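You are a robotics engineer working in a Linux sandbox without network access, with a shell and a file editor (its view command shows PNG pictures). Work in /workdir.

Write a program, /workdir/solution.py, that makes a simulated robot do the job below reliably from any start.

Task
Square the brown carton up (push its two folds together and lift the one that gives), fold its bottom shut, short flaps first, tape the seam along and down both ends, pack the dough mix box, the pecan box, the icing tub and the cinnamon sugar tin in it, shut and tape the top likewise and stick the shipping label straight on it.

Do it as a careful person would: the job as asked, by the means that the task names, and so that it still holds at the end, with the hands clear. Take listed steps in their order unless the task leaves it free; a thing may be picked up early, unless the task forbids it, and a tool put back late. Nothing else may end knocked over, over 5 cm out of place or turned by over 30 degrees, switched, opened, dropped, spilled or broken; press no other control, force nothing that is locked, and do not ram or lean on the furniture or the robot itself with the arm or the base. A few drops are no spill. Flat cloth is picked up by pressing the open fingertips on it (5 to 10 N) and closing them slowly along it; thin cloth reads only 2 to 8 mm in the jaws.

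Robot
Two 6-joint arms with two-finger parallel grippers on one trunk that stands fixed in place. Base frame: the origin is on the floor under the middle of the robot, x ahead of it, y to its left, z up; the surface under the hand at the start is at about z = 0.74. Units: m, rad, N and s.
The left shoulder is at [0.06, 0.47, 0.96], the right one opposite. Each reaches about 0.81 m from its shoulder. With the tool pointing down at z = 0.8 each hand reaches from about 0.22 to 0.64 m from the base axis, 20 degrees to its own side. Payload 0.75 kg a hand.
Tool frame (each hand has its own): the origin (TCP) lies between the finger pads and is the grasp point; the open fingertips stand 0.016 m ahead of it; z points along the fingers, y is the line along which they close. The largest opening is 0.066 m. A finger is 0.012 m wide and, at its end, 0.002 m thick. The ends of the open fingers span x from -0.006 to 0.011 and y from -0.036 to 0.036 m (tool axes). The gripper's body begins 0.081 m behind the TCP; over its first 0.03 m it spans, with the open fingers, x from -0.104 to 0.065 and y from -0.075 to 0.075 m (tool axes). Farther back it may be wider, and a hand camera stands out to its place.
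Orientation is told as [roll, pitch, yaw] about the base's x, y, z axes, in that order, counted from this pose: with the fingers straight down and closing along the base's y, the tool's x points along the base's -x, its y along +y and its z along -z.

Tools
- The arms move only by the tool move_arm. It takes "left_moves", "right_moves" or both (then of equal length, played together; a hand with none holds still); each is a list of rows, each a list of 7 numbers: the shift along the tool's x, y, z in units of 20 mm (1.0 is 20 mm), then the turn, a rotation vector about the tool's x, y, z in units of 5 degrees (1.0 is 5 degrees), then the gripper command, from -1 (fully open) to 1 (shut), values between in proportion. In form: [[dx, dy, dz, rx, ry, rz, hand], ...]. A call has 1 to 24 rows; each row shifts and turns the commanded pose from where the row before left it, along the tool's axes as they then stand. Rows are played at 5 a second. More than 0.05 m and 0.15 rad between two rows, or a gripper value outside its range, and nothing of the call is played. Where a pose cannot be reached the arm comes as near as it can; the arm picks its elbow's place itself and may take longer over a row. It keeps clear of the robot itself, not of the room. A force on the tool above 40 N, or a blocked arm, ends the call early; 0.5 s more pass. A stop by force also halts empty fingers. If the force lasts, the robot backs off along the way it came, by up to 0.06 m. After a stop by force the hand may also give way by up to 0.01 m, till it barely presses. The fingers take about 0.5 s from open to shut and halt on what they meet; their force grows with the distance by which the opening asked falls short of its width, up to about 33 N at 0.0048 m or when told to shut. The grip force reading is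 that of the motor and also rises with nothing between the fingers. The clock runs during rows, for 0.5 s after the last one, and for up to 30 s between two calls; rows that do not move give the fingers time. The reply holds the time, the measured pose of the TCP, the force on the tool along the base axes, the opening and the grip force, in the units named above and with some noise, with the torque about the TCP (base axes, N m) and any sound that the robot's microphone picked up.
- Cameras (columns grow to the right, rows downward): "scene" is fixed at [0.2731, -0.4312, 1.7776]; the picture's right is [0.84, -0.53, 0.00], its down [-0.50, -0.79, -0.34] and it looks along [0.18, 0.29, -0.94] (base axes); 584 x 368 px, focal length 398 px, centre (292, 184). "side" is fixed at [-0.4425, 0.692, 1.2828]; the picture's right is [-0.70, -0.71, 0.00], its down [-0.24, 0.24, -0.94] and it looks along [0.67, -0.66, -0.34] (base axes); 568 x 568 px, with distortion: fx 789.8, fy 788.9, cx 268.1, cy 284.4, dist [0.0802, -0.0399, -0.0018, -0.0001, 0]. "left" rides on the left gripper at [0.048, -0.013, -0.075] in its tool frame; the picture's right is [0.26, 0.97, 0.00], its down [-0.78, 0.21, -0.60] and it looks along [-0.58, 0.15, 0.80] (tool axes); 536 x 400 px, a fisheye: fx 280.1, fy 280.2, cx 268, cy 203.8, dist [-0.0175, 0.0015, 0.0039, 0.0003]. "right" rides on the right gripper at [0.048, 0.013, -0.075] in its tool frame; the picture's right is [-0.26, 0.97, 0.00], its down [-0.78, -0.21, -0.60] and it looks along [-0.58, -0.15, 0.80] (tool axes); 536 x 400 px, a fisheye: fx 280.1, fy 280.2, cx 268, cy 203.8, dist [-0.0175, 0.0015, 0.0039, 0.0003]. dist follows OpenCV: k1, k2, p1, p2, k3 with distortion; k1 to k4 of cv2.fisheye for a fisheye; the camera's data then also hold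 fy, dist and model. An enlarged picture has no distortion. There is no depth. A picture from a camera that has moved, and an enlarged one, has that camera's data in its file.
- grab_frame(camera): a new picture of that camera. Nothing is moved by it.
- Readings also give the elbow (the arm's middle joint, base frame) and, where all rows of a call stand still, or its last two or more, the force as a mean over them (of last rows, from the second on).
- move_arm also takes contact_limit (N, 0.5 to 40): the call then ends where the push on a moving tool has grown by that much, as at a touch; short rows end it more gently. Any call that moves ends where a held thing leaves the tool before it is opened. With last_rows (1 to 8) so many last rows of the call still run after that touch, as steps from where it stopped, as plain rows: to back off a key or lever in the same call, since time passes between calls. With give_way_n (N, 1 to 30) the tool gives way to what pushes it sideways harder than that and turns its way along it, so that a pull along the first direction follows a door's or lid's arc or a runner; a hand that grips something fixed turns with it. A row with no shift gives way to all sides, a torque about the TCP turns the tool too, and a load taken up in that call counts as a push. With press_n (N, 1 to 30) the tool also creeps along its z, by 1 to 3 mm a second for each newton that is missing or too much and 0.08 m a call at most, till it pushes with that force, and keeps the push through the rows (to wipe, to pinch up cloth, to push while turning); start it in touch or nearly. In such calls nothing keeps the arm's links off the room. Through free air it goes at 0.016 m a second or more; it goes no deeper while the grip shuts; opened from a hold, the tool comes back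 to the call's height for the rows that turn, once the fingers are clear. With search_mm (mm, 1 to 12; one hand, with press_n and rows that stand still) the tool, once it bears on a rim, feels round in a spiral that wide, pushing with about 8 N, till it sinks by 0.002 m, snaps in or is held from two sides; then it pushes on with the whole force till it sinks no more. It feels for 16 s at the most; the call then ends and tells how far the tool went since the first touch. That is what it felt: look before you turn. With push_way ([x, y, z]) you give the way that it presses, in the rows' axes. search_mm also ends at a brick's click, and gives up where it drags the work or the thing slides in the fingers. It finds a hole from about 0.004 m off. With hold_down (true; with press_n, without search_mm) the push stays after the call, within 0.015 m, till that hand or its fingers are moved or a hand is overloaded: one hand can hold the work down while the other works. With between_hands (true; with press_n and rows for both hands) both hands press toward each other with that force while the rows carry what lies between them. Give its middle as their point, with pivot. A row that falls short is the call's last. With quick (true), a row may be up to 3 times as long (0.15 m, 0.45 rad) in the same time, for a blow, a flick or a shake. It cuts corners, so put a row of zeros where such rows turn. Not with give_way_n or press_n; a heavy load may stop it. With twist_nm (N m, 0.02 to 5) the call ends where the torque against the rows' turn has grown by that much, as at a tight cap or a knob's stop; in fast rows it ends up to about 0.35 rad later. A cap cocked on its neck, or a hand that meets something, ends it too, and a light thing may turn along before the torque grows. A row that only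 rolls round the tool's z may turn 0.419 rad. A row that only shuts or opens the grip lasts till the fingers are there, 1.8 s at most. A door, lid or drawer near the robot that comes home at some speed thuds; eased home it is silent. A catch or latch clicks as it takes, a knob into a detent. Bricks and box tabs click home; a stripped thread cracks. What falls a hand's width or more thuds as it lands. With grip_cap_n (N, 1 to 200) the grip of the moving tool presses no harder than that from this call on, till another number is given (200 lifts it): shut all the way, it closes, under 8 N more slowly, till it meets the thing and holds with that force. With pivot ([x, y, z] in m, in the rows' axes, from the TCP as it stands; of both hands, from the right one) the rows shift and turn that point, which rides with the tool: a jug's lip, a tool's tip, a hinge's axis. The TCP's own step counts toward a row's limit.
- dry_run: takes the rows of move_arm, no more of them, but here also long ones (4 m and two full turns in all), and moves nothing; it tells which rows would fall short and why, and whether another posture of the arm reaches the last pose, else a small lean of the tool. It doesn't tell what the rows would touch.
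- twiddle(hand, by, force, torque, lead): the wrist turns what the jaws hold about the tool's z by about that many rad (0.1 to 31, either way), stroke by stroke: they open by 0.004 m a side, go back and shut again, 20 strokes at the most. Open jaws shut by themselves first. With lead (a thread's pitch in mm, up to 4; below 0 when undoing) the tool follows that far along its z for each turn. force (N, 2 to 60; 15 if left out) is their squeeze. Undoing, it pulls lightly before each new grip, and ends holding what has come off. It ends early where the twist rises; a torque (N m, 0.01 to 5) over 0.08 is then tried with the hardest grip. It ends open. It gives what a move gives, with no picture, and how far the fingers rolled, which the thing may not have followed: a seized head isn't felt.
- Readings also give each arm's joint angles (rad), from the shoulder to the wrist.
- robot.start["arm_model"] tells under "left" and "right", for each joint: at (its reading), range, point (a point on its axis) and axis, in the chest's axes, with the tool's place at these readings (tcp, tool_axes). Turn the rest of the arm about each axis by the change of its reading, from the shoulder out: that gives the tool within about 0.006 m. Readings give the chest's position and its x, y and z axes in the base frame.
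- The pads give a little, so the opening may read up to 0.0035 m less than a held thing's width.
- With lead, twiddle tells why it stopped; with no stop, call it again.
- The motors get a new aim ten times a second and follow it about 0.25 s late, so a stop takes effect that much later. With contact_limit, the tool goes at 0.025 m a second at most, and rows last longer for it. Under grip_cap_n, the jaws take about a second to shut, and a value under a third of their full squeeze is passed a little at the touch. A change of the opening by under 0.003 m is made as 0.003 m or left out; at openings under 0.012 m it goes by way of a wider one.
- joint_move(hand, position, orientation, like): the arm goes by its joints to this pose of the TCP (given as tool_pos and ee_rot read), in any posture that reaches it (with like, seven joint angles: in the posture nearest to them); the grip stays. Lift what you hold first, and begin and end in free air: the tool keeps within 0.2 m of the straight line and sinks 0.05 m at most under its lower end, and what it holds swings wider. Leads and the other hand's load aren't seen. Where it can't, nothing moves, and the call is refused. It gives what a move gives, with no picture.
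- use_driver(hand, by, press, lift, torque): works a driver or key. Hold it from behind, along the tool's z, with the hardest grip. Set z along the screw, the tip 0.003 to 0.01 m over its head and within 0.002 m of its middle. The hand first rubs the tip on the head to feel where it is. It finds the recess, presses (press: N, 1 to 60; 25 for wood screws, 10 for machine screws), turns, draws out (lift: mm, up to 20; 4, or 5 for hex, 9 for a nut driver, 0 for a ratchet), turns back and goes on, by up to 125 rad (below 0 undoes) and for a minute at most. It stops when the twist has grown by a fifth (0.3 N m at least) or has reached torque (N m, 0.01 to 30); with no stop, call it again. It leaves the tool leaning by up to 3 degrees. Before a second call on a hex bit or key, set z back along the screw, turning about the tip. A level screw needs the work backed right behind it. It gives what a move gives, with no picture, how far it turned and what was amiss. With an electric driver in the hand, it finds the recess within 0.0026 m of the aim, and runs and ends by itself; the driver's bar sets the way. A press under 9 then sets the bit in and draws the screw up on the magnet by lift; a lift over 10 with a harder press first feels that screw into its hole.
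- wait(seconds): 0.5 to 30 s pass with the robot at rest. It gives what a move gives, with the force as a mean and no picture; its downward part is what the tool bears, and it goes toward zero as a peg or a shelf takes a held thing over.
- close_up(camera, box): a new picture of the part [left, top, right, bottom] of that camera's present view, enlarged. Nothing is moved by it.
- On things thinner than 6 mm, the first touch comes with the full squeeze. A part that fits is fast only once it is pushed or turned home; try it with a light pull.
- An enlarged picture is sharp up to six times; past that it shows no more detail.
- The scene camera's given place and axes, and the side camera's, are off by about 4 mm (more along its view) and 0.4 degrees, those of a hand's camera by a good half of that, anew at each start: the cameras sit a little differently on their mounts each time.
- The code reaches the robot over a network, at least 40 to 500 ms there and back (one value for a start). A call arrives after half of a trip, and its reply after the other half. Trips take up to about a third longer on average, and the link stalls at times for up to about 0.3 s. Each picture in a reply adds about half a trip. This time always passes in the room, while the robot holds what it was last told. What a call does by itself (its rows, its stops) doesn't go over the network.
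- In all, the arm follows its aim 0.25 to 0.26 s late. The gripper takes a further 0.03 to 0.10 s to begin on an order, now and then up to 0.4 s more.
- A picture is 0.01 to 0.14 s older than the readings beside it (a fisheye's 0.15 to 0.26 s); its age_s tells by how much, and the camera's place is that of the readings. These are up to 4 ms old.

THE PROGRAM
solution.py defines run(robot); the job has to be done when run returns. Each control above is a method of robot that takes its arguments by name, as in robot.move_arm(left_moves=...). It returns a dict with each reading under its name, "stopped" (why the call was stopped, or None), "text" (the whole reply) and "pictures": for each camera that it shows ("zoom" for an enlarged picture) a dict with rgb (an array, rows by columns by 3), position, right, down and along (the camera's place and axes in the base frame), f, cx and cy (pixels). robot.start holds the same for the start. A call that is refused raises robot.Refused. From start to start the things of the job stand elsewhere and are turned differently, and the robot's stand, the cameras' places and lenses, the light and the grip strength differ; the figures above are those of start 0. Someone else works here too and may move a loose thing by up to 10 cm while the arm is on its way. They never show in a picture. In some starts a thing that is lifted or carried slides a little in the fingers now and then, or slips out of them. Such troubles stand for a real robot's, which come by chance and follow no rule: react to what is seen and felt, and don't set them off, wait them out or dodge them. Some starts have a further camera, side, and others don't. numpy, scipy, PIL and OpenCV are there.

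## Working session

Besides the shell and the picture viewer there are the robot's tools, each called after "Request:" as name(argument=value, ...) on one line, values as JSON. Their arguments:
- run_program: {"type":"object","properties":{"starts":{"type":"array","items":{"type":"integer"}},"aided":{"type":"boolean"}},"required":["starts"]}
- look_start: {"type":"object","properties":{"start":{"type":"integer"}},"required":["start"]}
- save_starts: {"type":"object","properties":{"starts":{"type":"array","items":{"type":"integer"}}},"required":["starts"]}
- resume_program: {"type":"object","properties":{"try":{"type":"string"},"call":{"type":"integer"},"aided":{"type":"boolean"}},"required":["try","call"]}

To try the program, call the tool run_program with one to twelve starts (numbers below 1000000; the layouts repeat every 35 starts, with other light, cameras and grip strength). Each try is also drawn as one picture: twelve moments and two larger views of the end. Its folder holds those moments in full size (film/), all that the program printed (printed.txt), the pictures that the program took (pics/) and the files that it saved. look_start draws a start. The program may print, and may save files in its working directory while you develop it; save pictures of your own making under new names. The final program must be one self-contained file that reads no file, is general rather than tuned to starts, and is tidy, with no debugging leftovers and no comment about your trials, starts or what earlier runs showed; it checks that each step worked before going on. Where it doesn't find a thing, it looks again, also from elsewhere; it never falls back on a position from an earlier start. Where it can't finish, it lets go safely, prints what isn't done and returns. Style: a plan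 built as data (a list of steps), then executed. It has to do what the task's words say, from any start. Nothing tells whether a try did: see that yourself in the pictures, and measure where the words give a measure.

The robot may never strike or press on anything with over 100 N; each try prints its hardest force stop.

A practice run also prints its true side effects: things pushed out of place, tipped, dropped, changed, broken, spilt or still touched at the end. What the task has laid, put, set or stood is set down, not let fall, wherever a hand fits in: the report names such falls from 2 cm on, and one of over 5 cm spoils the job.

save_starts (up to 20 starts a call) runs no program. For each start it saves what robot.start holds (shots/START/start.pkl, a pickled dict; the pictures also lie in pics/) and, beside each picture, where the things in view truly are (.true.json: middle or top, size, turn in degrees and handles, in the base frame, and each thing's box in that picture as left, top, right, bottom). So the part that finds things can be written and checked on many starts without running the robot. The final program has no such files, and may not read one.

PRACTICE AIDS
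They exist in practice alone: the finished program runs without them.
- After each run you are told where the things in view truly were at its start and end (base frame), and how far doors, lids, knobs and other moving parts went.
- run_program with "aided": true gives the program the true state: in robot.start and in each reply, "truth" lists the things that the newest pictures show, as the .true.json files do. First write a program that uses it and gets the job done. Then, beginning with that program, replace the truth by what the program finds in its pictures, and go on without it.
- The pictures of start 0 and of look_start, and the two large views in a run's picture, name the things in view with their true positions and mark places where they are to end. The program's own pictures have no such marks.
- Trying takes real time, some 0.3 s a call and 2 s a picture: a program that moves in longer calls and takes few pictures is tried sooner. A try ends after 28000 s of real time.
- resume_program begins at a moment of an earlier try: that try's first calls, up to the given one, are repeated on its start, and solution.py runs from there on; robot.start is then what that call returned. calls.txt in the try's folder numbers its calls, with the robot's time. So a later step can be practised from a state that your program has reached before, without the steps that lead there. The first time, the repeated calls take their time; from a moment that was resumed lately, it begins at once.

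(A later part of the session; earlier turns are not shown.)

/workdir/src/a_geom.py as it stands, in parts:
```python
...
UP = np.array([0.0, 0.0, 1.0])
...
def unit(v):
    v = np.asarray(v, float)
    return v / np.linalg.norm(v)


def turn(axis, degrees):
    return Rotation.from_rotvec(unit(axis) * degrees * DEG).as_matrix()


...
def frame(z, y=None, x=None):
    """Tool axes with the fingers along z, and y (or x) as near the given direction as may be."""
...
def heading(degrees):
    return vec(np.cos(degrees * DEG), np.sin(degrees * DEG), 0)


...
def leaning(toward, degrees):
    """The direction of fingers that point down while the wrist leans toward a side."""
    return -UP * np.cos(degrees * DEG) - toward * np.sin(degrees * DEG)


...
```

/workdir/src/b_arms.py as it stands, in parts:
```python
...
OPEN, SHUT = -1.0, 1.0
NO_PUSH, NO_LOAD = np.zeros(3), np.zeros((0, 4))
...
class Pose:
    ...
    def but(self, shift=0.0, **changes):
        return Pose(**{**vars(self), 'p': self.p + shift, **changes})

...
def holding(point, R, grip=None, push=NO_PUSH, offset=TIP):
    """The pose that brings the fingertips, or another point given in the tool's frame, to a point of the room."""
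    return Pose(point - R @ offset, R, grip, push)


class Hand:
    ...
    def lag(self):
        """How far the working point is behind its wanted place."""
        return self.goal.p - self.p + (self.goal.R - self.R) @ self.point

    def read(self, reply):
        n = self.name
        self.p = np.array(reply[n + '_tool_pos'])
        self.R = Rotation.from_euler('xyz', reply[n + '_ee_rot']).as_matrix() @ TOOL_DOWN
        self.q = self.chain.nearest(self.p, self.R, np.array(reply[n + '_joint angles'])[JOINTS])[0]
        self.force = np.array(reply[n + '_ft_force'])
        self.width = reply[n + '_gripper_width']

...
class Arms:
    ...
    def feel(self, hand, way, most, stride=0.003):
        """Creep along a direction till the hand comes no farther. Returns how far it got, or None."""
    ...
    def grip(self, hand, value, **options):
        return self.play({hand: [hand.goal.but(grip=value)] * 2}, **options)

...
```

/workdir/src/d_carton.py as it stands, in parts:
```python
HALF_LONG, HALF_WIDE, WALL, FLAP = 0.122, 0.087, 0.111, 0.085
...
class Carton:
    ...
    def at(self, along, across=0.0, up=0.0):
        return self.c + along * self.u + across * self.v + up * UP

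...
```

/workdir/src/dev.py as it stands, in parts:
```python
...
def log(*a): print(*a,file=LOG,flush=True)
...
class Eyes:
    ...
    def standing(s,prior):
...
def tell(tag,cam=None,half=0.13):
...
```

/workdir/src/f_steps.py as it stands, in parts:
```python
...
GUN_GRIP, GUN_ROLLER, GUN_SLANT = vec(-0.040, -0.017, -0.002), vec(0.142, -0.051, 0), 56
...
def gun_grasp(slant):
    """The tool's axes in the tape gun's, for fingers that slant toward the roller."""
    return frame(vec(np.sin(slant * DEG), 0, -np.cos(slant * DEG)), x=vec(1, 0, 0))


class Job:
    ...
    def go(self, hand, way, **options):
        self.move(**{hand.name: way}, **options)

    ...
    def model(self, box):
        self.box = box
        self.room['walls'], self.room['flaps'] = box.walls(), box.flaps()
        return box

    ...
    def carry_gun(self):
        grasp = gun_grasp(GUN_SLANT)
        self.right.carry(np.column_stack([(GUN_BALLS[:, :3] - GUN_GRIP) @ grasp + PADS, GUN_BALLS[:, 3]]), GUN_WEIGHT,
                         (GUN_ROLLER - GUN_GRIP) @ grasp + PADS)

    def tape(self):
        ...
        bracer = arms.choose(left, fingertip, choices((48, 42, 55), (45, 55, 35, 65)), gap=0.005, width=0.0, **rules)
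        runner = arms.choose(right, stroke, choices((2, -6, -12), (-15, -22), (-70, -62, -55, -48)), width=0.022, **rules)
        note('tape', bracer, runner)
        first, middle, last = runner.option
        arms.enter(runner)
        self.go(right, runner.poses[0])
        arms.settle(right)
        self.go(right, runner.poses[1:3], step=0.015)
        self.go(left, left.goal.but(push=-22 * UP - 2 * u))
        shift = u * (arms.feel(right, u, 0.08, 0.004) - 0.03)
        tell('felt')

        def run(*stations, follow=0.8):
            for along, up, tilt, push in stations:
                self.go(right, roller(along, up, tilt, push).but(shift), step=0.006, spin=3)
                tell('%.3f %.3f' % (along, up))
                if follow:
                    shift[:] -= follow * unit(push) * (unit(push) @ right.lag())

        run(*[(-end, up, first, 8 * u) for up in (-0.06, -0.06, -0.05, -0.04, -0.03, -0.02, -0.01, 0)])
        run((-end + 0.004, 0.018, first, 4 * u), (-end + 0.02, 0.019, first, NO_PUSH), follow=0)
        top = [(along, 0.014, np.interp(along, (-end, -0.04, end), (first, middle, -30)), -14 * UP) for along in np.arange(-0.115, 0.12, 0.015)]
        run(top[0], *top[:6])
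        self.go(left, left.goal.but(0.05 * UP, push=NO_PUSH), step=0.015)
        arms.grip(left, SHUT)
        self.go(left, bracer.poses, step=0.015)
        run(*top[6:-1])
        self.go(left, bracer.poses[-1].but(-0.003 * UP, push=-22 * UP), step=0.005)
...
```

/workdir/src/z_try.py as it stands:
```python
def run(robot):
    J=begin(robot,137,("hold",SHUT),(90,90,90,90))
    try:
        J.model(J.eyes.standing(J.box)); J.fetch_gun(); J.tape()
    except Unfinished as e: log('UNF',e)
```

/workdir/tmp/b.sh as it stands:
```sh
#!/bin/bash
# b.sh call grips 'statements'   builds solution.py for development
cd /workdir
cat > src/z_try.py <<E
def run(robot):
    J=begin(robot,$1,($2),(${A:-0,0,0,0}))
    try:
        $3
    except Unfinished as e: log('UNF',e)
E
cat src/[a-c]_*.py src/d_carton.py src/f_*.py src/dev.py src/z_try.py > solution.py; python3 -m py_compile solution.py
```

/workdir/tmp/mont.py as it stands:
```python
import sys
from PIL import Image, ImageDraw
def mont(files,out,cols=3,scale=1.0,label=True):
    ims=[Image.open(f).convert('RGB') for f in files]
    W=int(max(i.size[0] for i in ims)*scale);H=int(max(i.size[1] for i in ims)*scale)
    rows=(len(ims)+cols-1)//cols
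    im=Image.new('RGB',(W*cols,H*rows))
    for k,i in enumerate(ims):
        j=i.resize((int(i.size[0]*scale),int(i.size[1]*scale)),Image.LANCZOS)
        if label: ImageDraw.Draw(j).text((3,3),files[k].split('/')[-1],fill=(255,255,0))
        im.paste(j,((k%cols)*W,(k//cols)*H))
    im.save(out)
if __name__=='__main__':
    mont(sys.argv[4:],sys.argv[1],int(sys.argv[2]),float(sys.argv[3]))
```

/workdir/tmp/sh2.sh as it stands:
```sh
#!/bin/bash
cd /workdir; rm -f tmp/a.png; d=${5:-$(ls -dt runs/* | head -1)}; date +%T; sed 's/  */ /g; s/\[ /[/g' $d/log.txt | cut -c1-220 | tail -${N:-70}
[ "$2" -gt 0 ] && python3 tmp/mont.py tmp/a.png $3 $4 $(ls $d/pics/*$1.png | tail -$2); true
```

```bash
cd /workdir && tmp/sh2.sh zoom 5 3 0.8 | sed 's/GUN[^ ]*//'
```

```text
16:14:14
 box [0.4287 -0.1957 0.937 ] 57 [89.8, 89.8, 90.0, 89.3] top 0.937
gun r (-14, -6, 15) m1.64 q[1 9 126 -19 35 -145]
 box [0.4287 -0.1958 0.937 ] 57 [89.9, 89.9, 90.2, 89.5] top 0.937
tape l (48, 45) m1.96 q[53 39 58 28 42 -38] | r (-6, -15, -70) m1.91 q[14 19 51 19 80 -43]
felt #182 vuz[-3 -121 -64] lag[3 0 4] w21.6 BOX384,-270,881/y-33/t90 Fb90  Kb90 lb90 lw92 rb90
-0.136 -0.060 #183 vuz[3 -115 -63] lag[-3 -7 3] w21.9 
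-0.136 -0.060 #184 vuz[3 -114 -65] lag[-3 -2 5] w21.9 
-0.136 -0.050 #185 vuz[2 -110 -58] lag[-2 -4 8] w21.9 BOX382,-271,883/y-33/t90 
-0.136 -0.040 #186 vuz[1 -107 -48] lag[-1 -3 8] w22.1 BOX383,-271,882/y-32/t90 
-0.136 -0.030 #187 vuz[2 -105 -37] lag[-2 -3 7] w22.4 *rip BOX383,-271,881/y-32/t90 
-0.136 -0.020 #188 vuz[1 -104 -27] lag[-1 -2 7] w22.4 *rip 
-0.136 -0.010 #189 vuz[1 -102 -16] lag[-1 -2 6] w22.4 *rip BOX383,-271,882/y-32/t90 
-0.136 0.000 #190 vuz[1 -101 -5] lag[-1 -2 5] w22.7 
-0.132 0.018 #191 vuz[4 -85 16] lag[-4 -13 2] w21.6 *rip BOX383,-271,881/y-32/t90 
-0.116 0.019 #192 vuz[0 -82 16] lag[0 1 3] w21.6 
-0.115 0.014 #193 vuz[-2 -81 14] lag[2 1 0] w21.6 *rip 
-0.115 0.014 #194 vuz[-2 -81 15] lag[2 1 0] w21.6 
-0.100 0.014 #195 vuz[-4 -71 13] lag[4 6 1] w21.6 
-0.085 0.014 #196 vuz[-4 -54 12] lag[4 4 1] w21.6 *rip 
-0.070 0.014 #197 vuz[-3 -40 11] lag[3 5 1] w21.6 *rip 
-0.055 0.014 #198 vuz[-3 -24 11] lag[3 3 1] w21.6 *rip 
-0.040 0.014 #199 vuz[-1 -8 9] lag[1 3 1] w21.6 *rip 
-0.025 0.014 #203 vuz[-2 6 9] lag[2 4 1] w21.6 
-0.010 0.014 #204 vuz[-1 21 8] lag[1 3 1] w21.6 *rip 
0.005 0.014 #205 vuz[-1 37 8] lag[1 2 1] w21.6 *rip 
0.020 0.014 #206 vuz[-2 52 7] lag[2 2 1] w21.6 *rip 
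0.035 0.014 #207 vuz[-2 66 6] lag[2 4 1] w21.6 
0.050 0.014 #208 vuz[-4 81 6] lag[4 4 1] w21.6 *rip 
0.065 0.014 #209 vuz[-4 94 5] lag[4 5 1] w21.6 *rip 
0.080 0.014 #210 vuz[-3 109 4] lag[3 6 1] w21.6 *rip 
0.095 0.014 #211 vuz[-2 123 3] lag[2 7 1] w21.6 
far #214 vuz[-2 123 3] lag[2 6 1] w21.6 
0.110 0.014 #215 vuz[-8 154 -9] lag[8 -9 12] w21.6 
0.120 0.014 #216 vuz[-9 163 -12] lag[9 -9 15] w21.6 
0.130 0.010 #217 vuz[-8 173 -14] lag[8 -8 13] w21.6 
0.136 0.000 #218 vuz[-5 160 -20] lag[5 11 9] w21.6 
0.136 -0.004 #219 vuz[-2 146 -19] lag[2 25 5] w21.6 
0.136 -0.004 #220 vuz[-3 128 -20] lag[3 23 6] w21.6 
0.136 -0.004 #221 vuz[-2 124 -23] lag[2 8 8] w21.6 
0.136 -0.010 #222 vuz[-1 117 -29] lag[1 8 8] w21.9 BOX390,-274,881/y-32/t90 
0.136 -0.020 #223 vuz[-1 115 -38] lag[1 4 7] w21.9 BOX391,-275,881/y-32/t90 
0.136 -0.030 #224 vuz[-1 107 -46] lag[1 8 5] w21.9 BOX399,-279,881/y-31/t90 
0.136 -0.040 #225 vuz[0 107 -58] lag[0 3 7] w21.9 
0.136 -0.050 #226 vuz[-2 98 -67] lag[2 9 6] w21.9 BOX409,-284,881/y-30/t90 
0.136 -0.060 #227 vuz[0 97 -77] lag[0 3 6] w21.9 
down #228 vuz[0 97 -77] lag[0 3 6] w21.9 
0.146 -0.062 #229 vuz[-3 98 -78] lag[3 9 5] w21.9 BOX410,-284,882/y-29/t90 
0.146 -0.062 #230 vuz[-3 99 -78] lag[3 8 5] w21.9 
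0.146 -0.062 #231 vuz[-2 100 -77] lag[2 7 4] w21.9 
0.146 -0.062 #232 vuz[-1 105 -76] lag[1 3 3] w21.9 BOX410,-284,881/y-29/t90 
0.146 -0.062 #233 vuz[1 115 -75] lag[-1 -7 2] w21.9 
0.146 -0.062 #234 vuz[2 116 -72] lag[-2 -9 -1] w21.9 BOX421,-289,881/y-28/t90 
cut #235 vuz[2 116 -72] lag[-2 -9 -1] w21.9 
0.196 -0.065 #236 vuz[-4 159 -80] lag[4 -2 5] w21.9 *snap BOX421,-289,882/y-28/t90 
0.206 0.000 #237 vuz[-3 168 -16] lag[3 0 5] w21.9 
0.206 0.060 #238 vuz[-3 170 41] lag[3 -2 8] w21.9 
off #240 vuz[-3 169 42] lag[3 -2 7] w21.9 BOX421,-289,881/y-28/t90 
off #241 vuz[-3 169 42] lag[3 -2 7] w21.9 rb90
```

View /workdir/tmp/a.png

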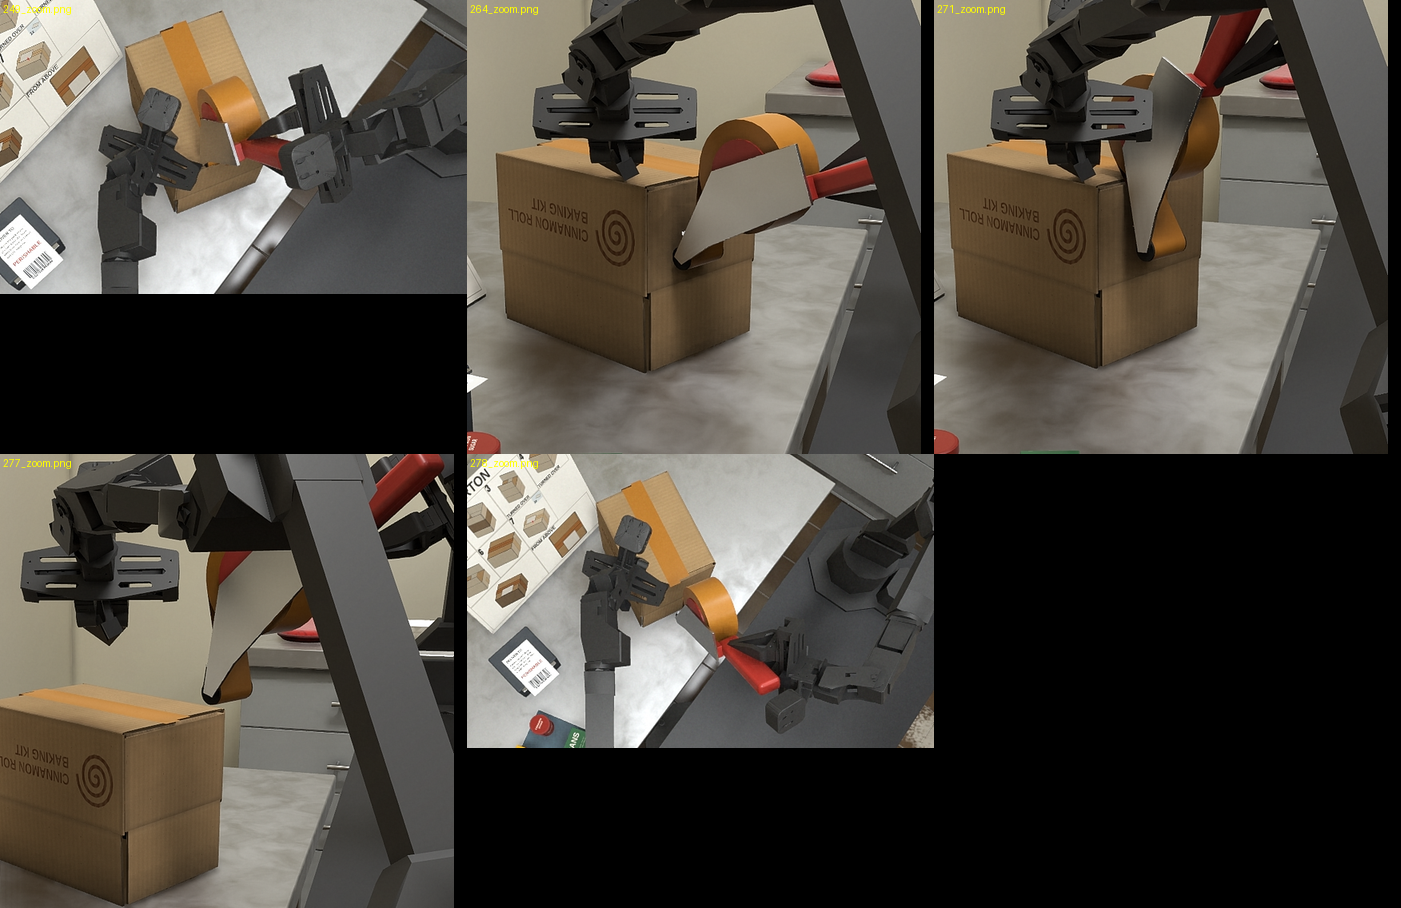

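```bash
cd /workdir && python3 - <<'E'
s=open('src/f_steps.py').read()
a=s.index("        run(*[(-end, up, first, 8 * u) for up in")
s=s[:a]+'''        run(*[(-end, up, first, 10 * u) for up in (-0.06, -0.06, -0.06, -0.05, -0.04, -0.03, -0.02, -0.01, 0)])
        run((-end - 0.004, 0.016, first, 3 * u), (-end + 0.002, 0.019, first, NO_PUSH), follow=0)
        shift[:] -= 0.012 * u
        top = [(along, 0.014, np.interp(along, (-end, -0.04, 0.1), (first, middle, -45)), -13 * UP) for along in np.arange(-0.12, 0.075, 0.015)]
        run(top[0], *top[:6])
        self.go(left, left.goal.but(0.05 * UP, push=NO_PUSH), step=0.015)
        arms.grip(left, SHUT)
        self.go(left, bracer.poses, step=0.015)
        run(*top[6:])
        self.go(left, bracer.poses[-1].but(-0.003 * UP, push=-26 * UP), step=0.005)
        log('left', left.lag(), left.force)
        self.go(left, left.goal.but(-left.lag() * UP, push=-26 * UP + 4 * u), step=0.005)
        log('left', left.lag(), left.force)
        for along in np.arange(0.07, 0.17, 0.007):
            run((along, 0.014, np.interp(along, (-0.04, 0.1), (middle, -45)), -12 * UP), follow=0)
            if right.lag()[2] > 0.005:
                break
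            shift[2] -= 0.8 * right.lag()[2]
        tell('dropped', 'side', 0.2)
        shift[:] -= (right.lag() @ u + 0.008) * u
        run(*[(along, up, tilt, -10 * u) for up, tilt in ((0, -50), (0, -55), (0, -60), (0, -60))])
        tell('wall', 'side', 0.2)
        run(*[(along, up, -60, -10 * u) for up in (0.004, 0.008, 0.012)])
        tell('up', 'side', 0.2)
        run(*[(along, up, last, -10 * u) for up in (0, -0.01, -0.02, -0.03, -0.04, -0.05, -0.06)])
        tell('down', 'side', 0.2)
        run((along + 0.02, -0.06, last, NO_PUSH), (along + 0.06, -0.065, -55, NO_PUSH), (along + 0.09, -0.065, -55, NO_PUSH), (along + 0.11, -0.06, -55, NO_PUSH), (along + 0.11, 0.06, -50, NO_PUSH), follow=0)
        self.go(left, bracer.poses[0].but(0.05 * UP), step=0.015)
        tell('off', 'side', 0.24)
        tell('off', 'scene', 0.3)
'''
open('src/f_steps.py','w').write(s)
E
A=90,90,90,90 tmp/b.sh 137 '"hold",SHUT' 'J.model(J.eyes.standing(J.box)); J.fetch_gun(); J.tape()'
```

```text
(no output)
```

Request:
resume_program(try="055_start24", call=137, aided=true)

```text
start 24: the program ran to its end; ended at 268 s after 77 calls; force stops 0; side effects: kit carton left is still touched; tape gun is still touched; kit carton back bottom is still touched; picture: runs/066_start24/film.png
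truly, at the start (base frame, m): brown carton middle [0.382, -0.01, 0.742], turned -92.0 degrees; dough mix box middle [0.395, 0.377, 0.779], turned -72.0 degrees; brown carton inside top [0.332, -0.008, 0.828], turned -92.0 degrees; pecan box middle [0.33, 0.262, 0.771], turned -72.0 degrees; icing tub middle [0.302, 0.378, 0.774], turned -75.0 degrees; cinnamon sugar tin middle [0.424, 0.265, 0.78], turned -75.0 degrees; shipping label middle [0.524, 0.175, 0.815], turned -99.0 degrees; brown carton left wall middle [0.383, 0.026, 0.749], turned to 2.0 degrees (shut 90.0, open 0.0); brown carton left bottom flap middle [0.288, 0.029, 0.749], turned to 0.0 degrees (shut 90.0, open 0.0); brown carton front bottom flap middle [0.283, -0.006, 0.742], turned to 0.0 degrees (shut 90.0, open 0.0); packing board middle [0.361, 0.323, 0.742], turned -75.0 degrees; brown carton back wall middle [0.375, -0.179, 0.752], turned to 178.0 degrees (shut 90.0, open 0.0); brown carton back bottom flap middle [0.277, -0.176, 0.752], turned to 0.0 degrees (shut 90.0, open 0.0); brown carton left top flap middle [0.478, 0.022, 0.749], turned to 0.0 degrees (shut 90.0, open 0.0); brown carton front top flap middle [0.481, -0.013, 0.742], turned to 0.0 degrees (shut 90.0, open 0.0); brown carton back top flap middle [0.474, -0.183, 0.752], turned to 0.0 degrees (shut 90.0, open 0.0)
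truly, at the end (base frame, m): brown carton middle [0.285, -0.145, 0.889], turned -20.0 degrees; dough mix box middle [0.395, 0.377, 0.779], turned -72.0 degrees; brown carton inside top [0.31, -0.062, 0.939], turned -20.0 degrees; pecan box middle [0.33, 0.262, 0.771], turned -72.0 degrees; icing tub middle [0.302, 0.378, 0.774], turned -75.0 degrees; cinnamon sugar tin middle [0.424, 0.265, 0.78], turned -75.0 degrees; shipping label middle [0.524, 0.175, 0.815], turned -99.0 degrees; brown carton right bottom flap middle [0.388, -0.088, 0.948], turned to 89.6 degrees (shut 90.0, open 0.0); red tape gun middle [0.336, -0.118, 1.095], turned -35.0 degrees; brown carton back bottom flap middle [0.33, -0.023, 0.952], turned to 81.9 degrees (shut 90.0, open 0.0); brown carton front bottom flap middle [0.286, -0.122, 0.981], turned to 31.9 degrees (shut 90.0, open 0.0); brown carton back wall middle [0.349, 0.016, 0.89], turned to 92.1 degrees (shut 90.0, open 0.0); brown carton right top flap middle [0.438, -0.107, 0.804], turned to 0.0 degrees (shut 90.0, open 0.0); brown carton left bottom flap middle [0.239, -0.038, 0.936], turned to 89.0 degrees (shut 90.0, open 0.0); brown carton front top flap middle [0.292, -0.148, 0.79], turned to -1.4 degrees (shut 90.0, open 0.0); brown carton back top flap middle [0.356, 0.013, 0.792], turned to 1.9 degrees (shut 90.0, open 0.0)
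truly, parts that move: brown carton left wall turns from 90 (shut) to 0 (open) degrees: 2 at the start, 2 to 92.1 on the way, 89.8 at the end; brown carton left bottom flap turns from 90 (shut) to 0 (open) degrees: 0 at the start, 0 to 90 on the way, 89 at the end; brown carton front bottom flap turns from 90 (shut) to 0 (open) degrees: 0 at the start, 0 to 90.3 on the way, 31.9 at the end; brown carton back wall turns from 90 (shut) to 0 (open) degrees: 178 at the start, 87.9 to 178 on the way, 92.1 at the end; brown carton back bottom flap turns from 90 (shut) to 0 (open) degrees: 0 at the start, 0 to 90.3 on the way, 81.9 at the end; brown carton left top flap turns from 90 (shut) to 0 (open) degrees: 0 at the start, 0 to 0 on the way, -0 at the end; brown carton front top flap turns from 90 (shut) to 0 (open) degrees: 0 at the start, -2.1 to 1.2 on the way, -1.4 at the end; brown carton back top flap turns from 90 (shut) to 0 (open) degrees: 0 at the start, 0 to 1.9 on the way, 1.9 at the end
```

```bash
cd /workdir && N=62 tmp/sh2.sh zoom 6 3 0.75 | sed 's/GUN[^ ]*//'
```

```text
16:17:58
 box [0.4287 -0.1957 0.937 ] 57 [89.8, 89.8, 90.0, 89.3] top 0.937
gun r (-14, -6, 15) m1.64 q[1 9 126 -19 35 -145]
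 box [0.4287 -0.1958 0.937 ] 57 [89.9, 89.9, 90.2, 89.4] top 0.937
tape l (48, 45) m1.96 q[53 39 58 28 42 -38] | r (-6, -15, -70) m1.91 q[14 19 51 19 80 -43]
felt #185 vuz[-3 -121 -64] lag[3 -1 4] w21.6 BOX384,-270,881/y-33/t90 Fb90  Kb90 lb90 lw92 rb90
-0.136 -0.060 #186 vuz[4 -112 -64] lag[-4 -10 4] w21.9 BOX384,-270,881/y-32/t90 
-0.136 -0.060 #187 vuz[10 -101 -65] lag[-10 -13 5] w21.9 BOX380,-264,881/y-31/t90 
-0.136 -0.060 #188 vuz[6 -98 -64] lag[-6 -6 4] w22.1 BOX377,-265,882/y-31/t90 
-0.136 -0.050 #189 vuz[2 -92 -58] lag[-2 -7 8] w22.4 BOX373,-264,884/y-31/t90 
-0.136 -0.040 #190 vuz[5 -81 -47] lag[-5 -12 7] w22.4 BOX366,-259,881/y-31/t90 
-0.136 -0.030 #191 vuz[4 -72 -35] lag[-4 -12 5] w22.7 *rip BOX361,-256,881/y-31/t90 
-0.136 -0.020 #192 vuz[5 -62 -25] lag[-5 -12 5] w22.7 *rip BOX353,-251,881/y-31/t90 
-0.136 -0.010 #193 vuz[4 -52 -16] lag[-4 -13 6] w22.7 BOX344,-245,881/y-31/t90 
-0.136 0.000 #194 vuz[2 -41 -7] lag[-2 -13 7] w22.7 *rip BOX335,-239,881/y-31/t90 
-0.140 0.016 #195 vuz[1 -40 11] lag[-1 -8 5] w22.4 
-0.134 0.019 #196 vuz[-3 -44 16] lag[3 2 3] w21.9 
-0.120 0.014 #197 vuz[-8 -50 8] lag[8 10 6] w21.9 
-0.120 0.014 #198 vuz[-9 -53 3] lag[9 13 6] w21.9 
-0.105 0.014 #199 vuz[-14 -51 -5] lag[14 26 9] w21.9 
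-0.090 0.014 #200 vuz[-16 -43 -12] lag[16 33 9] w22.7 
-0.075 0.014 #201 vuz[-14 -25 -19] lag[14 30 9] w22.7 BOX319,-229,881/y-33/t90 
-0.060 0.014 #202 vuz[-13 -6 -26] lag[13 26 8] w22.7 *rip BOX302,-218,881/y-33/t90 
-0.045 0.014 #203 vuz[-12 6 -27] lag[12 29 3] w22.7 BOX292,-211,881/y-32/t90 
-0.030 0.014 #207 vuz[-1 30 -26] lag[1 20 0] w22.1 BOX286,-156,881/y-24/t90 Fb44  Kb76 lb89 rb89
-0.015 0.014 #208 vuz[-4 28 -21] lag[4 37 -5] w22.7 BOX287,-152,881/y-22/t90 Fb38  Kb79
0.000 0.014 #209 vuz[-5 34 -15] lag[5 46 -7] w22.7 Fb39  rb90
0.015 0.014 #210 vuz[-11 45 -11] lag[11 50 -6] w23.2 Fb36  Kb80
0.030 0.014 #211 vuz[-11 47 -5] lag[11 63 -7] w23.2 BOX285,-150,885/y-22/t90 Fb37  Kb85
0.045 0.014 #212 vuz[-15 52 1] lag[15 73 -7] w24.3 BOX285,-150,886/y-22/t90 Fb34  Kb86
0.060 0.014 #213 vuz[-15 58 12] lag[15 82 -12] w25.1 BOX284,-147,890/y-21/t90 Fb30 
UNF a move was stopped: stopped in row 4 (right hand): the arm was blocked; the commanded pose is now the measured one
```

View /workdir/tmp/a.png

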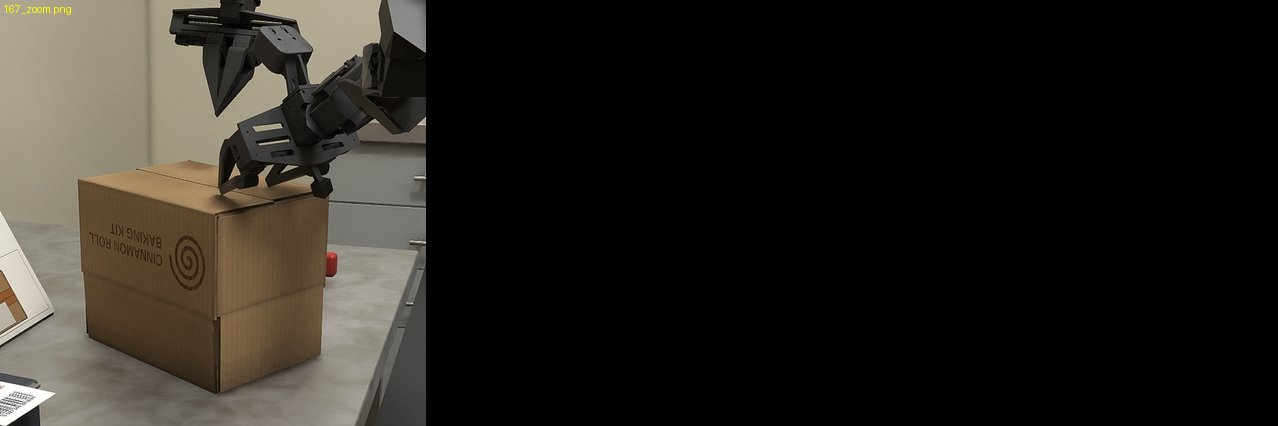

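```bash
cd /workdir && python3 - <<'E'
s=open('src/f_steps.py').read()
s=s.replace('''        self.go(left, left.goal.but(push=-22 * UP - 2 * u))
''','''        for f in (20, 26, 32):
            self.go(left, left.goal.but(push=-f * UP - 2 * u))
            log('left', f, left.lag() @ box.R, left.force @ box.R)
''')
s=s.replace('''        run(*[(-end, up, first, 10 * u) for up in (-0.06, -0.06, -0.06, -0.05, -0.04, -0.03, -0.02, -0.01, 0)])
        run((-end - 0.004, 0.016, first, 3 * u), (-end + 0.002, 0.019, first, NO_PUSH), follow=0)
        shift[:] -= 0.012 * u
''','''        run(*[(-end, -0.027, first, f * u) for f in (1, 1, 2, 2, 3, 3, 4, 4, 5, 5, 6, 6)])
        run(*[(-end, up, first, 6 * u) for up in (-0.02, -0.01, 0)])
        log('left', f, left.lag() @ box.R, left.force @ box.R)
        run((-end + 0.004, 0.018, first, 4 * u), (-end + 0.02, 0.019, first, NO_PUSH), follow=0)
''').replace("np.arange(-0.12, 0.075, 0.015)","np.arange(-0.115, 0.075, 0.015)").replace('-26 * UP','-30 * UP').replace('-10 * u','-7 * u')
open('src/f_steps.py','w').write(s)
E
A=90,90,90,90 tmp/b.sh 137 '"hold",SHUT' 'J.model(J.eyes.standing(J.box)); J.fetch_gun(); J.tape()'
```

```text
(no output)
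```

Request:
resume_program(try="055_start24", call=137, aided=true)

```text
start 24: the program ran to its end; ended at 310 s after 118 calls; force stops 0; side effects: tape gun is still touched; picture: runs/067_start24/film.png
truly, at the start (base frame, m): brown carton middle [0.382, -0.01, 0.742], turned -92.0 degrees; dough mix box middle [0.395, 0.377, 0.779], turned -72.0 degrees; brown carton inside top [0.332, -0.008, 0.828], turned -92.0 degrees; pecan box middle [0.33, 0.262, 0.771], turned -72.0 degrees; icing tub middle [0.302, 0.378, 0.774], turned -75.0 degrees; cinnamon sugar tin middle [0.424, 0.265, 0.78], turned -75.0 degrees; shipping label middle [0.524, 0.175, 0.815], turned -99.0 degrees; brown carton left wall middle [0.383, 0.026, 0.749], turned to 2.0 degrees (shut 90.0, open 0.0); brown carton left bottom flap middle [0.288, 0.029, 0.749], turned to 0.0 degrees (shut 90.0, open 0.0); brown carton front bottom flap middle [0.283, -0.006, 0.742], turned to 0.0 degrees (shut 90.0, open 0.0); packing board middle [0.361, 0.323, 0.742], turned -75.0 degrees; brown carton back wall middle [0.375, -0.179, 0.752], turned to 178.0 degrees (shut 90.0, open 0.0); brown carton back bottom flap middle [0.277, -0.176, 0.752], turned to 0.0 degrees (shut 90.0, open 0.0); brown carton left top flap middle [0.478, 0.022, 0.749], turned to 0.0 degrees (shut 90.0, open 0.0); brown carton front top flap middle [0.481, -0.013, 0.742], turned to 0.0 degrees (shut 90.0, open 0.0); brown carton back top flap middle [0.474, -0.183, 0.752], turned to 0.0 degrees (shut 90.0, open 0.0)
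truly, at the end (base frame, m): brown carton middle [0.389, -0.275, 0.881], turned -32.0 degrees; dough mix box middle [0.395, 0.377, 0.779], turned -72.0 degrees; brown carton inside top [0.435, -0.201, 0.931], turned -32.0 degrees; pecan box middle [0.33, 0.262, 0.771], turned -72.0 degrees; icing tub middle [0.302, 0.378, 0.774], turned -75.0 degrees; cinnamon sugar tin middle [0.424, 0.265, 0.78], turned -75.0 degrees; shipping label middle [0.524, 0.175, 0.815], turned -99.0 degrees; red tape gun middle [0.177, -0.022, 1.108], turned -28.0 degrees; brown carton back bottom flap middle [0.452, -0.16, 0.937], turned to 90.2 degrees (shut 90.0, open 0.0); brown carton left bottom flap middle [0.366, -0.156, 0.933], turned to 89.9 degrees (shut 90.0, open 0.0); brown carton back wall middle [0.475, -0.124, 0.881], turned to 87.9 degrees (shut 90.0, open 0.0); brown carton front bottom flap middle [0.412, -0.238, 0.937], turned to 90.1 degrees (shut 90.0, open 0.0); brown carton left wall middle [0.328, -0.135, 0.881], turned to 92.1 degrees (shut 90.0, open 0.0); brown carton right bottom flap middle [0.498, -0.242, 0.933], turned to 89.9 degrees (shut 90.0, open 0.0); brown carton right wall middle [0.536, -0.263, 0.881], turned to 92.1 degrees (shut 90.0, open 0.0); brown carton back top flap middle [0.474, -0.125, 0.783], turned to 1.9 degrees (shut 90.0, open 0.0)
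truly, parts that move: brown carton left wall turns from 90 (shut) to 0 (open) degrees: 2 at the start, 2 to 92.1 on the way, 92.1 at the end; brown carton left bottom flap turns from 90 (shut) to 0 (open) degrees: 0 at the start, 0 to 90 on the way, 89.9 at the end; brown carton front bottom flap turns from 90 (shut) to 0 (open) degrees: 0 at the start, 0 to 90.3 on the way, 90.1 at the end; brown carton back wall turns from 90 (shut) to 0 (open) degrees: 178 at the start, 87.9 to 178 on the way, 87.9 at the end; brown carton back bottom flap turns from 90 (shut) to 0 (open) degrees: 0 at the start, 0 to 90.3 on the way, 90.2 at the end; brown carton left top flap turns from 90 (shut) to 0 (open) degrees: 0 at the start, 0 to 0 on the way, -0 at the end; brown carton front top flap turns from 90 (shut) to 0 (open) degrees: 0 at the start, 0 to 0.6 on the way, 0.6 at the end; brown carton back top flap turns from 90 (shut) to 0 (open) degrees: 0 at the start, 0 to 2.4 on the way, 1.9 at the end
```

```bash
cd /workdir && N=72 tmp/sh2.sh zoom 6 3 0.75 | sed 's/GUN[^ ]*//'
```

```text
16:21:49
gun r (-14, -6, 15) m1.64 q[1 9 126 -19 35 -145]
 box [0.4287 -0.1958 0.937 ] 57 [89.9, 89.9, 90.2, 89.5] top 0.937
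tape l (48, 45) m1.96 q[53 39 58 28 42 -38] | r (-6, -15, -70) m1.91 q[14 19 51 19 80 -43]
left 20 [-0.0039 0.0049 -0.0109] [-2.836 -3.7252 14.2 ]
left 26 [-0.0039 0.0044 -0.0108] [0.5468 1.1837 16.3 ]
left 32 [-0.0044 0.0047 -0.0105] [-7.4324 -8.2255 20.2 ]
felt #186 vuz[-3 -121 -64] lag[3 0 4] w21.6 BOX384,-270,881/y-33/t90 Fb90  Kb90 lb90 lw92 rb90
-0.136 -0.027 #187 vuz[-2 -121 -30] lag[2 -1 3] w21.6 
-0.136 -0.027 #188 vuz[-2 -121 -30] lag[2 0 3] w21.6 
-0.136 -0.027 #189 vuz[-3 -121 -30] lag[3 0 3] w21.6 
-0.136 -0.027 #190 vuz[-4 -121 -30] lag[4 0 3] w21.6 
-0.136 -0.027 #191 vuz[-4 -121 -31] lag[4 0 4] w21.6 
-0.136 -0.027 #192 vuz[-3 -121 -31] lag[3 0 4] w21.6 
-0.136 -0.027 #193 vuz[-2 -121 -30] lag[2 0 3] w21.6 
-0.136 -0.027 #194 vuz[-1 -121 -30] lag[1 0 3] w21.6 
-0.136 -0.027 #195 vuz[-2 -120 -30] lag[2 -1 3] w21.6 
-0.136 -0.027 #196 vuz[-1 -119 -31] lag[1 -1 4] w21.6 
-0.136 -0.027 #197 vuz[0 -118 -32] lag[0 -2 5] w21.6 
-0.136 -0.027 #198 vuz[0 -116 -32] lag[0 -1 5] w21.6 
-0.136 -0.020 #199 vuz[1 -115 -22] lag[-1 -2 2] w21.9 *rip 
-0.136 -0.010 #200 vuz[2 -114 -12] lag[-2 -1 2] w21.9 *rip BOX384,-271,881/y-33/t90 
-0.136 0.000 #201 vuz[0 -113 -4] lag[0 -1 4] w21.9 
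left 32 [-0.0046 0.0043 -0.0105] [-1.9828 -2.4635 19.8 ]
-0.132 0.018 #202 vuz[0 -105 12] lag[0 -4 6] w21.9 
-0.116 0.019 #203 vuz[-1 -92 16] lag[1 -1 3] w21.6 
-0.115 0.014 #204 vuz[-1 -93 15] lag[1 1 -1] w21.6 *rip 
-0.115 0.014 #205 vuz[-1 -93 15] lag[1 1 0] w21.6 
-0.100 0.014 #206 vuz[-3 -83 13] lag[3 6 1] w21.6 *rip 
-0.085 0.014 #207 vuz[-3 -68 13] lag[3 6 1] w21.6 
-0.070 0.014 #208 vuz[-4 -51 11] lag[4 4 2] w21.6 *rip 
-0.055 0.014 #209 vuz[-3 -35 10] lag[3 3 1] w21.6 *rip 
-0.040 0.014 #210 vuz[-3 -21 9] lag[3 4 1] w21.6 *rip 
-0.025 0.014 #214 vuz[-3 -5 8] lag[3 3 2] w21.6 *rip 
-0.010 0.014 #215 vuz[-2 13 6] lag[2 0 2] w21.6 *rip 
0.005 0.014 #216 vuz[-3 29 4] lag[3 -1 2] w21.6 *rip 
0.020 0.014 #217 vuz[-5 45 3] lag[5 -2 1] w21.6 BOX383,-271,881/y-33/t90 
0.035 0.014 #218 vuz[-3 54 2] lag[3 4 1] w21.6 *rip 
0.050 0.014 #219 vuz[-4 69 1] lag[4 4 1] w21.6 *rip 
0.065 0.014 #220 vuz[-6 82 -1] lag[6 6 2] w21.6 
left [-0.0012 -0.0016 0.0003] [-5.4 4.6 13.3]
left [0.0076 0.0041 0.0001] [5.4 -5.9 15.7]
0.070 0.014 #223 vuz[-4 87 -1] lag[4 6 1] w21.6 *rip 
0.077 0.014 #224 vuz[-5 94 -2] lag[5 6 1] w21.9 
0.084 0.014 #225 vuz[-4 101 -2] lag[4 6 1] w21.9 
0.091 0.014 #226 vuz[-5 109 -2] lag[5 5 0] w21.9 
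0.098 0.014 #227 vuz[-4 117 -3] lag[4 4 0] w21.9 
0.105 0.014 #228 vuz[-4 134 -8] lag[4 -6 5] w21.9 
dropped #229 vuz[-4 134 -8] lag[4 -6 5] w21.9 
0.105 0.000 #230 vuz[-2 122 -22] lag[2 4 5] w22.1 
0.105 0.000 #231 vuz[-1 119 -23] lag[1 3 7] w22.4 
0.105 0.000 #232 vuz[-3 116 -25] lag[3 4 8] w22.7 
0.105 0.000 #233 vuz[-1 116 -26] lag[1 0 9] w22.7 
wall #234 vuz[-1 116 -26] lag[1 0 9] w22.7 
0.105 0.004 #235 vuz[0 116 -23] lag[0 0 11] w22.7 BOX384,-271,881/y-33/t90 
0.105 0.008 #236 vuz[0 116 -19] lag[0 0 11] w22.7 
0.105 0.012 #237 vuz[1 116 -16] lag[-1 0 11] w22.7 
up #238 vuz[1 116 -16] lag[-1 0 11] w22.7 
0.105 0.000 #239 vuz[-1 111 -25] lag[1 5 8] w22.7 BOX389,-274,881/y-32/t90 
0.105 -0.010 #240 vuz[1 110 -34] lag[-1 2 8] w22.7 
0.105 -0.020 #241 vuz[1 110 -44] lag[-1 1 7] w22.7 
0.105 -0.030 #242 vuz[1 110 -55] lag[-1 0 8] w22.7 
0.105 -0.040 #243 vuz[1 110 -64] lag[-1 0 8] w22.7 BOX389,-275,881/y-32/t90 
0.105 -0.050 #244 vuz[1 110 -74] lag[-1 0 7] w22.7 *snap 
0.105 -0.060 #245 vuz[1 109 -83] lag[-1 1 7] w22.7 
down #246 vuz[1 109 -83] lag[-1 1 7] w22.7 
0.125 -0.060 #247 vuz[-2 130 -80] lag[2 -1 4] w22.7 
0.165 -0.065 #248 vuz[-3 170 -90] lag[3 -1 8] w22.7 
0.195 -0.065 #249 vuz[-4 201 -87] lag[4 -1 5] w22.7 
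0.215 -0.060 #250 vuz[-3 219 -80] lag[3 0 3] w22.7 
0.215 0.060 #251 vuz[-2 222 35] lag[2 -2 8] w22.7 
off #253 vuz[-1 221 37] lag[1 -2 7] w22.7 
off #255 vuz[-1 221 37] lag[1 -2 7] w22.7 
```

View /workdir/tmp/a.png

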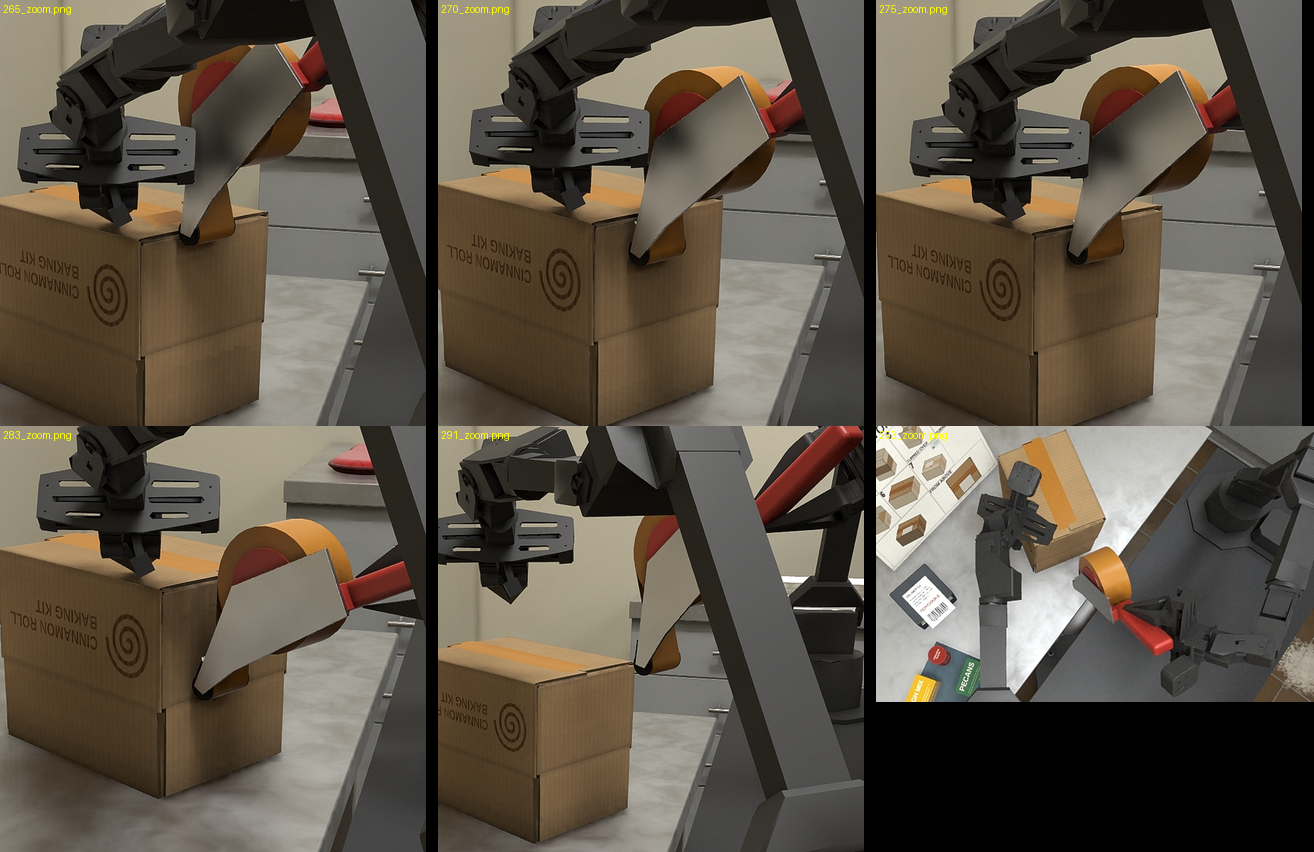

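```bash
cd /workdir
cat > src/g_exp.py <<'E'
def farwall(self):
    arms, left, right = self.arms, self.left, self.right
    box = self.model(self.eyes.standing(self.box)); self.carry_gun()
    u, v, end = box.u, box.v, HALF_LONG + 0.014
    def roller(along, up, tilt, push=NO_PUSH):
        R = frame(-v, x=turn(v, tilt) @ -UP) @ gun_grasp(GUN_SLANT)
        return holding(box.at(along, 0, up), R, SHUT, push, right.point)
    t=heading(box.facing+45); R=frame(leaning(t,48),x=t)
    self.go(left,[holding(box.at(0.06,0.064,0.03),R,SHUT),holding(box.at(0.06,0.064,-0.003),R,SHUT,-45*UP+3*u)],step=0.01)
    log('left', left.lag() @ box.R, left.force @ box.R)
    self.go(right,[roller(end+0.03,0.03,-72),roller(end+0.03,-0.012,-72)])
    shift=u*(0.03-arms.feel(right,-u,0.08,0.004)); tell('felt')
    def run(*stations, follow=0.8):
        for along, up, tilt, push in stations:
            self.go(right, roller(along, up, tilt, push).but(shift), step=0.006, spin=3)
            tell('%.3f %.3f' % (along, up))
            if follow: shift[:] -= follow * unit(push) * (unit(push) @ right.lag())
    run(*[(end,-0.012,-72,-f*u) for f in (4,5,6,7,8,8)])
    tell('pressed','side',0.15)
    run(*[(end,up,-72,-8*u) for up in np.arange(-0.016,-0.06,-0.005)])
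    tell('down','side',0.15)
    run((end+0.03,-0.06,-70,NO_PUSH),(end+0.06,-0.06,-60,NO_PUSH),(end+0.09,-0.06,-60,NO_PUSH),(end+0.09,0.06,-50,NO_PUSH),follow=0)
    tell('off','side',0.24)
E
sed -i 's#src/dev.py src/z_try.py#src/dev.py $(ls src/g_*.py 2>/dev/null) src/z_try.py#' tmp/b.sh
A=90,90,90,90 tmp/b.sh 255 'SHUT,SHUT' 'farwall(J)'
```

```text
(no output)
```

Request:
resume_program(try="067_start24", call=255, aided=true)

```text
start 24: the program ran to its end; ended at 352 s after 45 calls; force stops 0; side effects: kit carton back bottom is still touched; tape gun is still touched; picture: runs/068_start24/film.png
truly, at the start (base frame, m): brown carton middle [0.382, -0.01, 0.742], turned -92.0 degrees; dough mix box middle [0.395, 0.377, 0.779], turned -72.0 degrees; brown carton inside top [0.332, -0.008, 0.828], turned -92.0 degrees; pecan box middle [0.33, 0.262, 0.771], turned -72.0 degrees; icing tub middle [0.302, 0.378, 0.774], turned -75.0 degrees; cinnamon sugar tin middle [0.424, 0.265, 0.78], turned -75.0 degrees; shipping label middle [0.524, 0.175, 0.815], turned -99.0 degrees; brown carton left wall middle [0.383, 0.026, 0.749], turned to 2.0 degrees (shut 90.0, open 0.0); brown carton left bottom flap middle [0.288, 0.029, 0.749], turned to 0.0 degrees (shut 90.0, open 0.0); brown carton front bottom flap middle [0.283, -0.006, 0.742], turned to 0.0 degrees (shut 90.0, open 0.0); packing board middle [0.361, 0.323, 0.742], turned -75.0 degrees; brown carton back wall middle [0.375, -0.179, 0.752], turned to 178.0 degrees (shut 90.0, open 0.0); brown carton back bottom flap middle [0.277, -0.176, 0.752], turned to 0.0 degrees (shut 90.0, open 0.0); brown carton left top flap middle [0.478, 0.022, 0.749], turned to 0.0 degrees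 (shut 90.0, open 0.0); brown carton front top flap middle [0.481, -0.013, 0.742], turned to 0.0 degrees (shut 90.0, open 0.0); brown carton back top flap middle [0.474, -0.183, 0.752], turned to 0.0 degrees (shut 90.0, open 0.0)
truly, at the end (base frame, m): brown carton middle [0.389, -0.275, 0.881], turned -32.0 degrees; dough mix box middle [0.395, 0.377, 0.779], turned -72.0 degrees; brown carton inside top [0.435, -0.201, 0.931], turned -32.0 degrees; pecan box middle [0.33, 0.262, 0.771], turned -72.0 degrees; icing tub middle [0.302, 0.378, 0.774], turned -75.0 degrees; cinnamon sugar tin middle [0.424, 0.265, 0.78], turned -75.0 degrees; shipping label middle [0.524, 0.175, 0.815], turned -99.0 degrees; brown carton left bottom flap middle [0.366, -0.156, 0.933], turned to 89.9 degrees (shut 90.0, open 0.0); brown carton back bottom flap middle [0.452, -0.16, 0.937], turned to 90.2 degrees (shut 90.0, open 0.0); red tape gun middle [0.189, -0.037, 1.124], turned -28.0 degrees; brown carton back wall middle [0.475, -0.124, 0.881], turned to 87.9 degrees (shut 90.0, open 0.0); brown carton left wall middle [0.329, -0.135, 0.881], turned to 92.1 degrees (shut 90.0, open 0.0); brown carton front bottom flap middle [0.412, -0.238, 0.937], turned to 90.0 degrees (shut 90.0, open 0.0); brown carton back top flap middle [0.474, -0.125, 0.783], turned to 1.9 degrees (shut 90.0, open 0.0); brown carton left top flap middle [0.329, -0.135, 0.786], turned to -0.0 degrees (shut 90.0, open 0.0); brown carton right wall middle [0.536, -0.263, 0.881], turned to 92.1 degrees (shut 90.0, open 0.0)
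truly, parts that move: brown carton left wall turns from 90 (shut) to 0 (open) degrees: 2 at the start, 2 to 92.1 on the way, 92.1 at the end; brown carton left bottom flap turns from 90 (shut) to 0 (open) degrees: 0 at the start, 0 to 90 on the way, 89.9 at the end; brown carton front bottom flap turns from 90 (shut) to 0 (open) degrees: 0 at the start, 0 to 90.3 on the way, 90 at the end; brown carton back wall turns from 90 (shut) to 0 (open) degrees: 178 at the start, 87.9 to 178 on the way, 87.9 at the end; brown carton back bottom flap turns from 90 (shut) to 0 (open) degrees: 0 at the start, 0 to 90.3 on the way, 90.2 at the end; brown carton left top flap turns from 90 (shut) to 0 (open) degrees: 0 at the start, 0 to 0 on the way, -0 at the end; brown carton front top flap turns from 90 (shut) to 0 (open) degrees: 0 at the start, 0 to 0.6 on the way, 0.6 at the end; brown carton back top flap turns from 90 (shut) to 0 (open) degrees: 0 at the start, 0 to 2.4 on the way, 1.9 at the end
```

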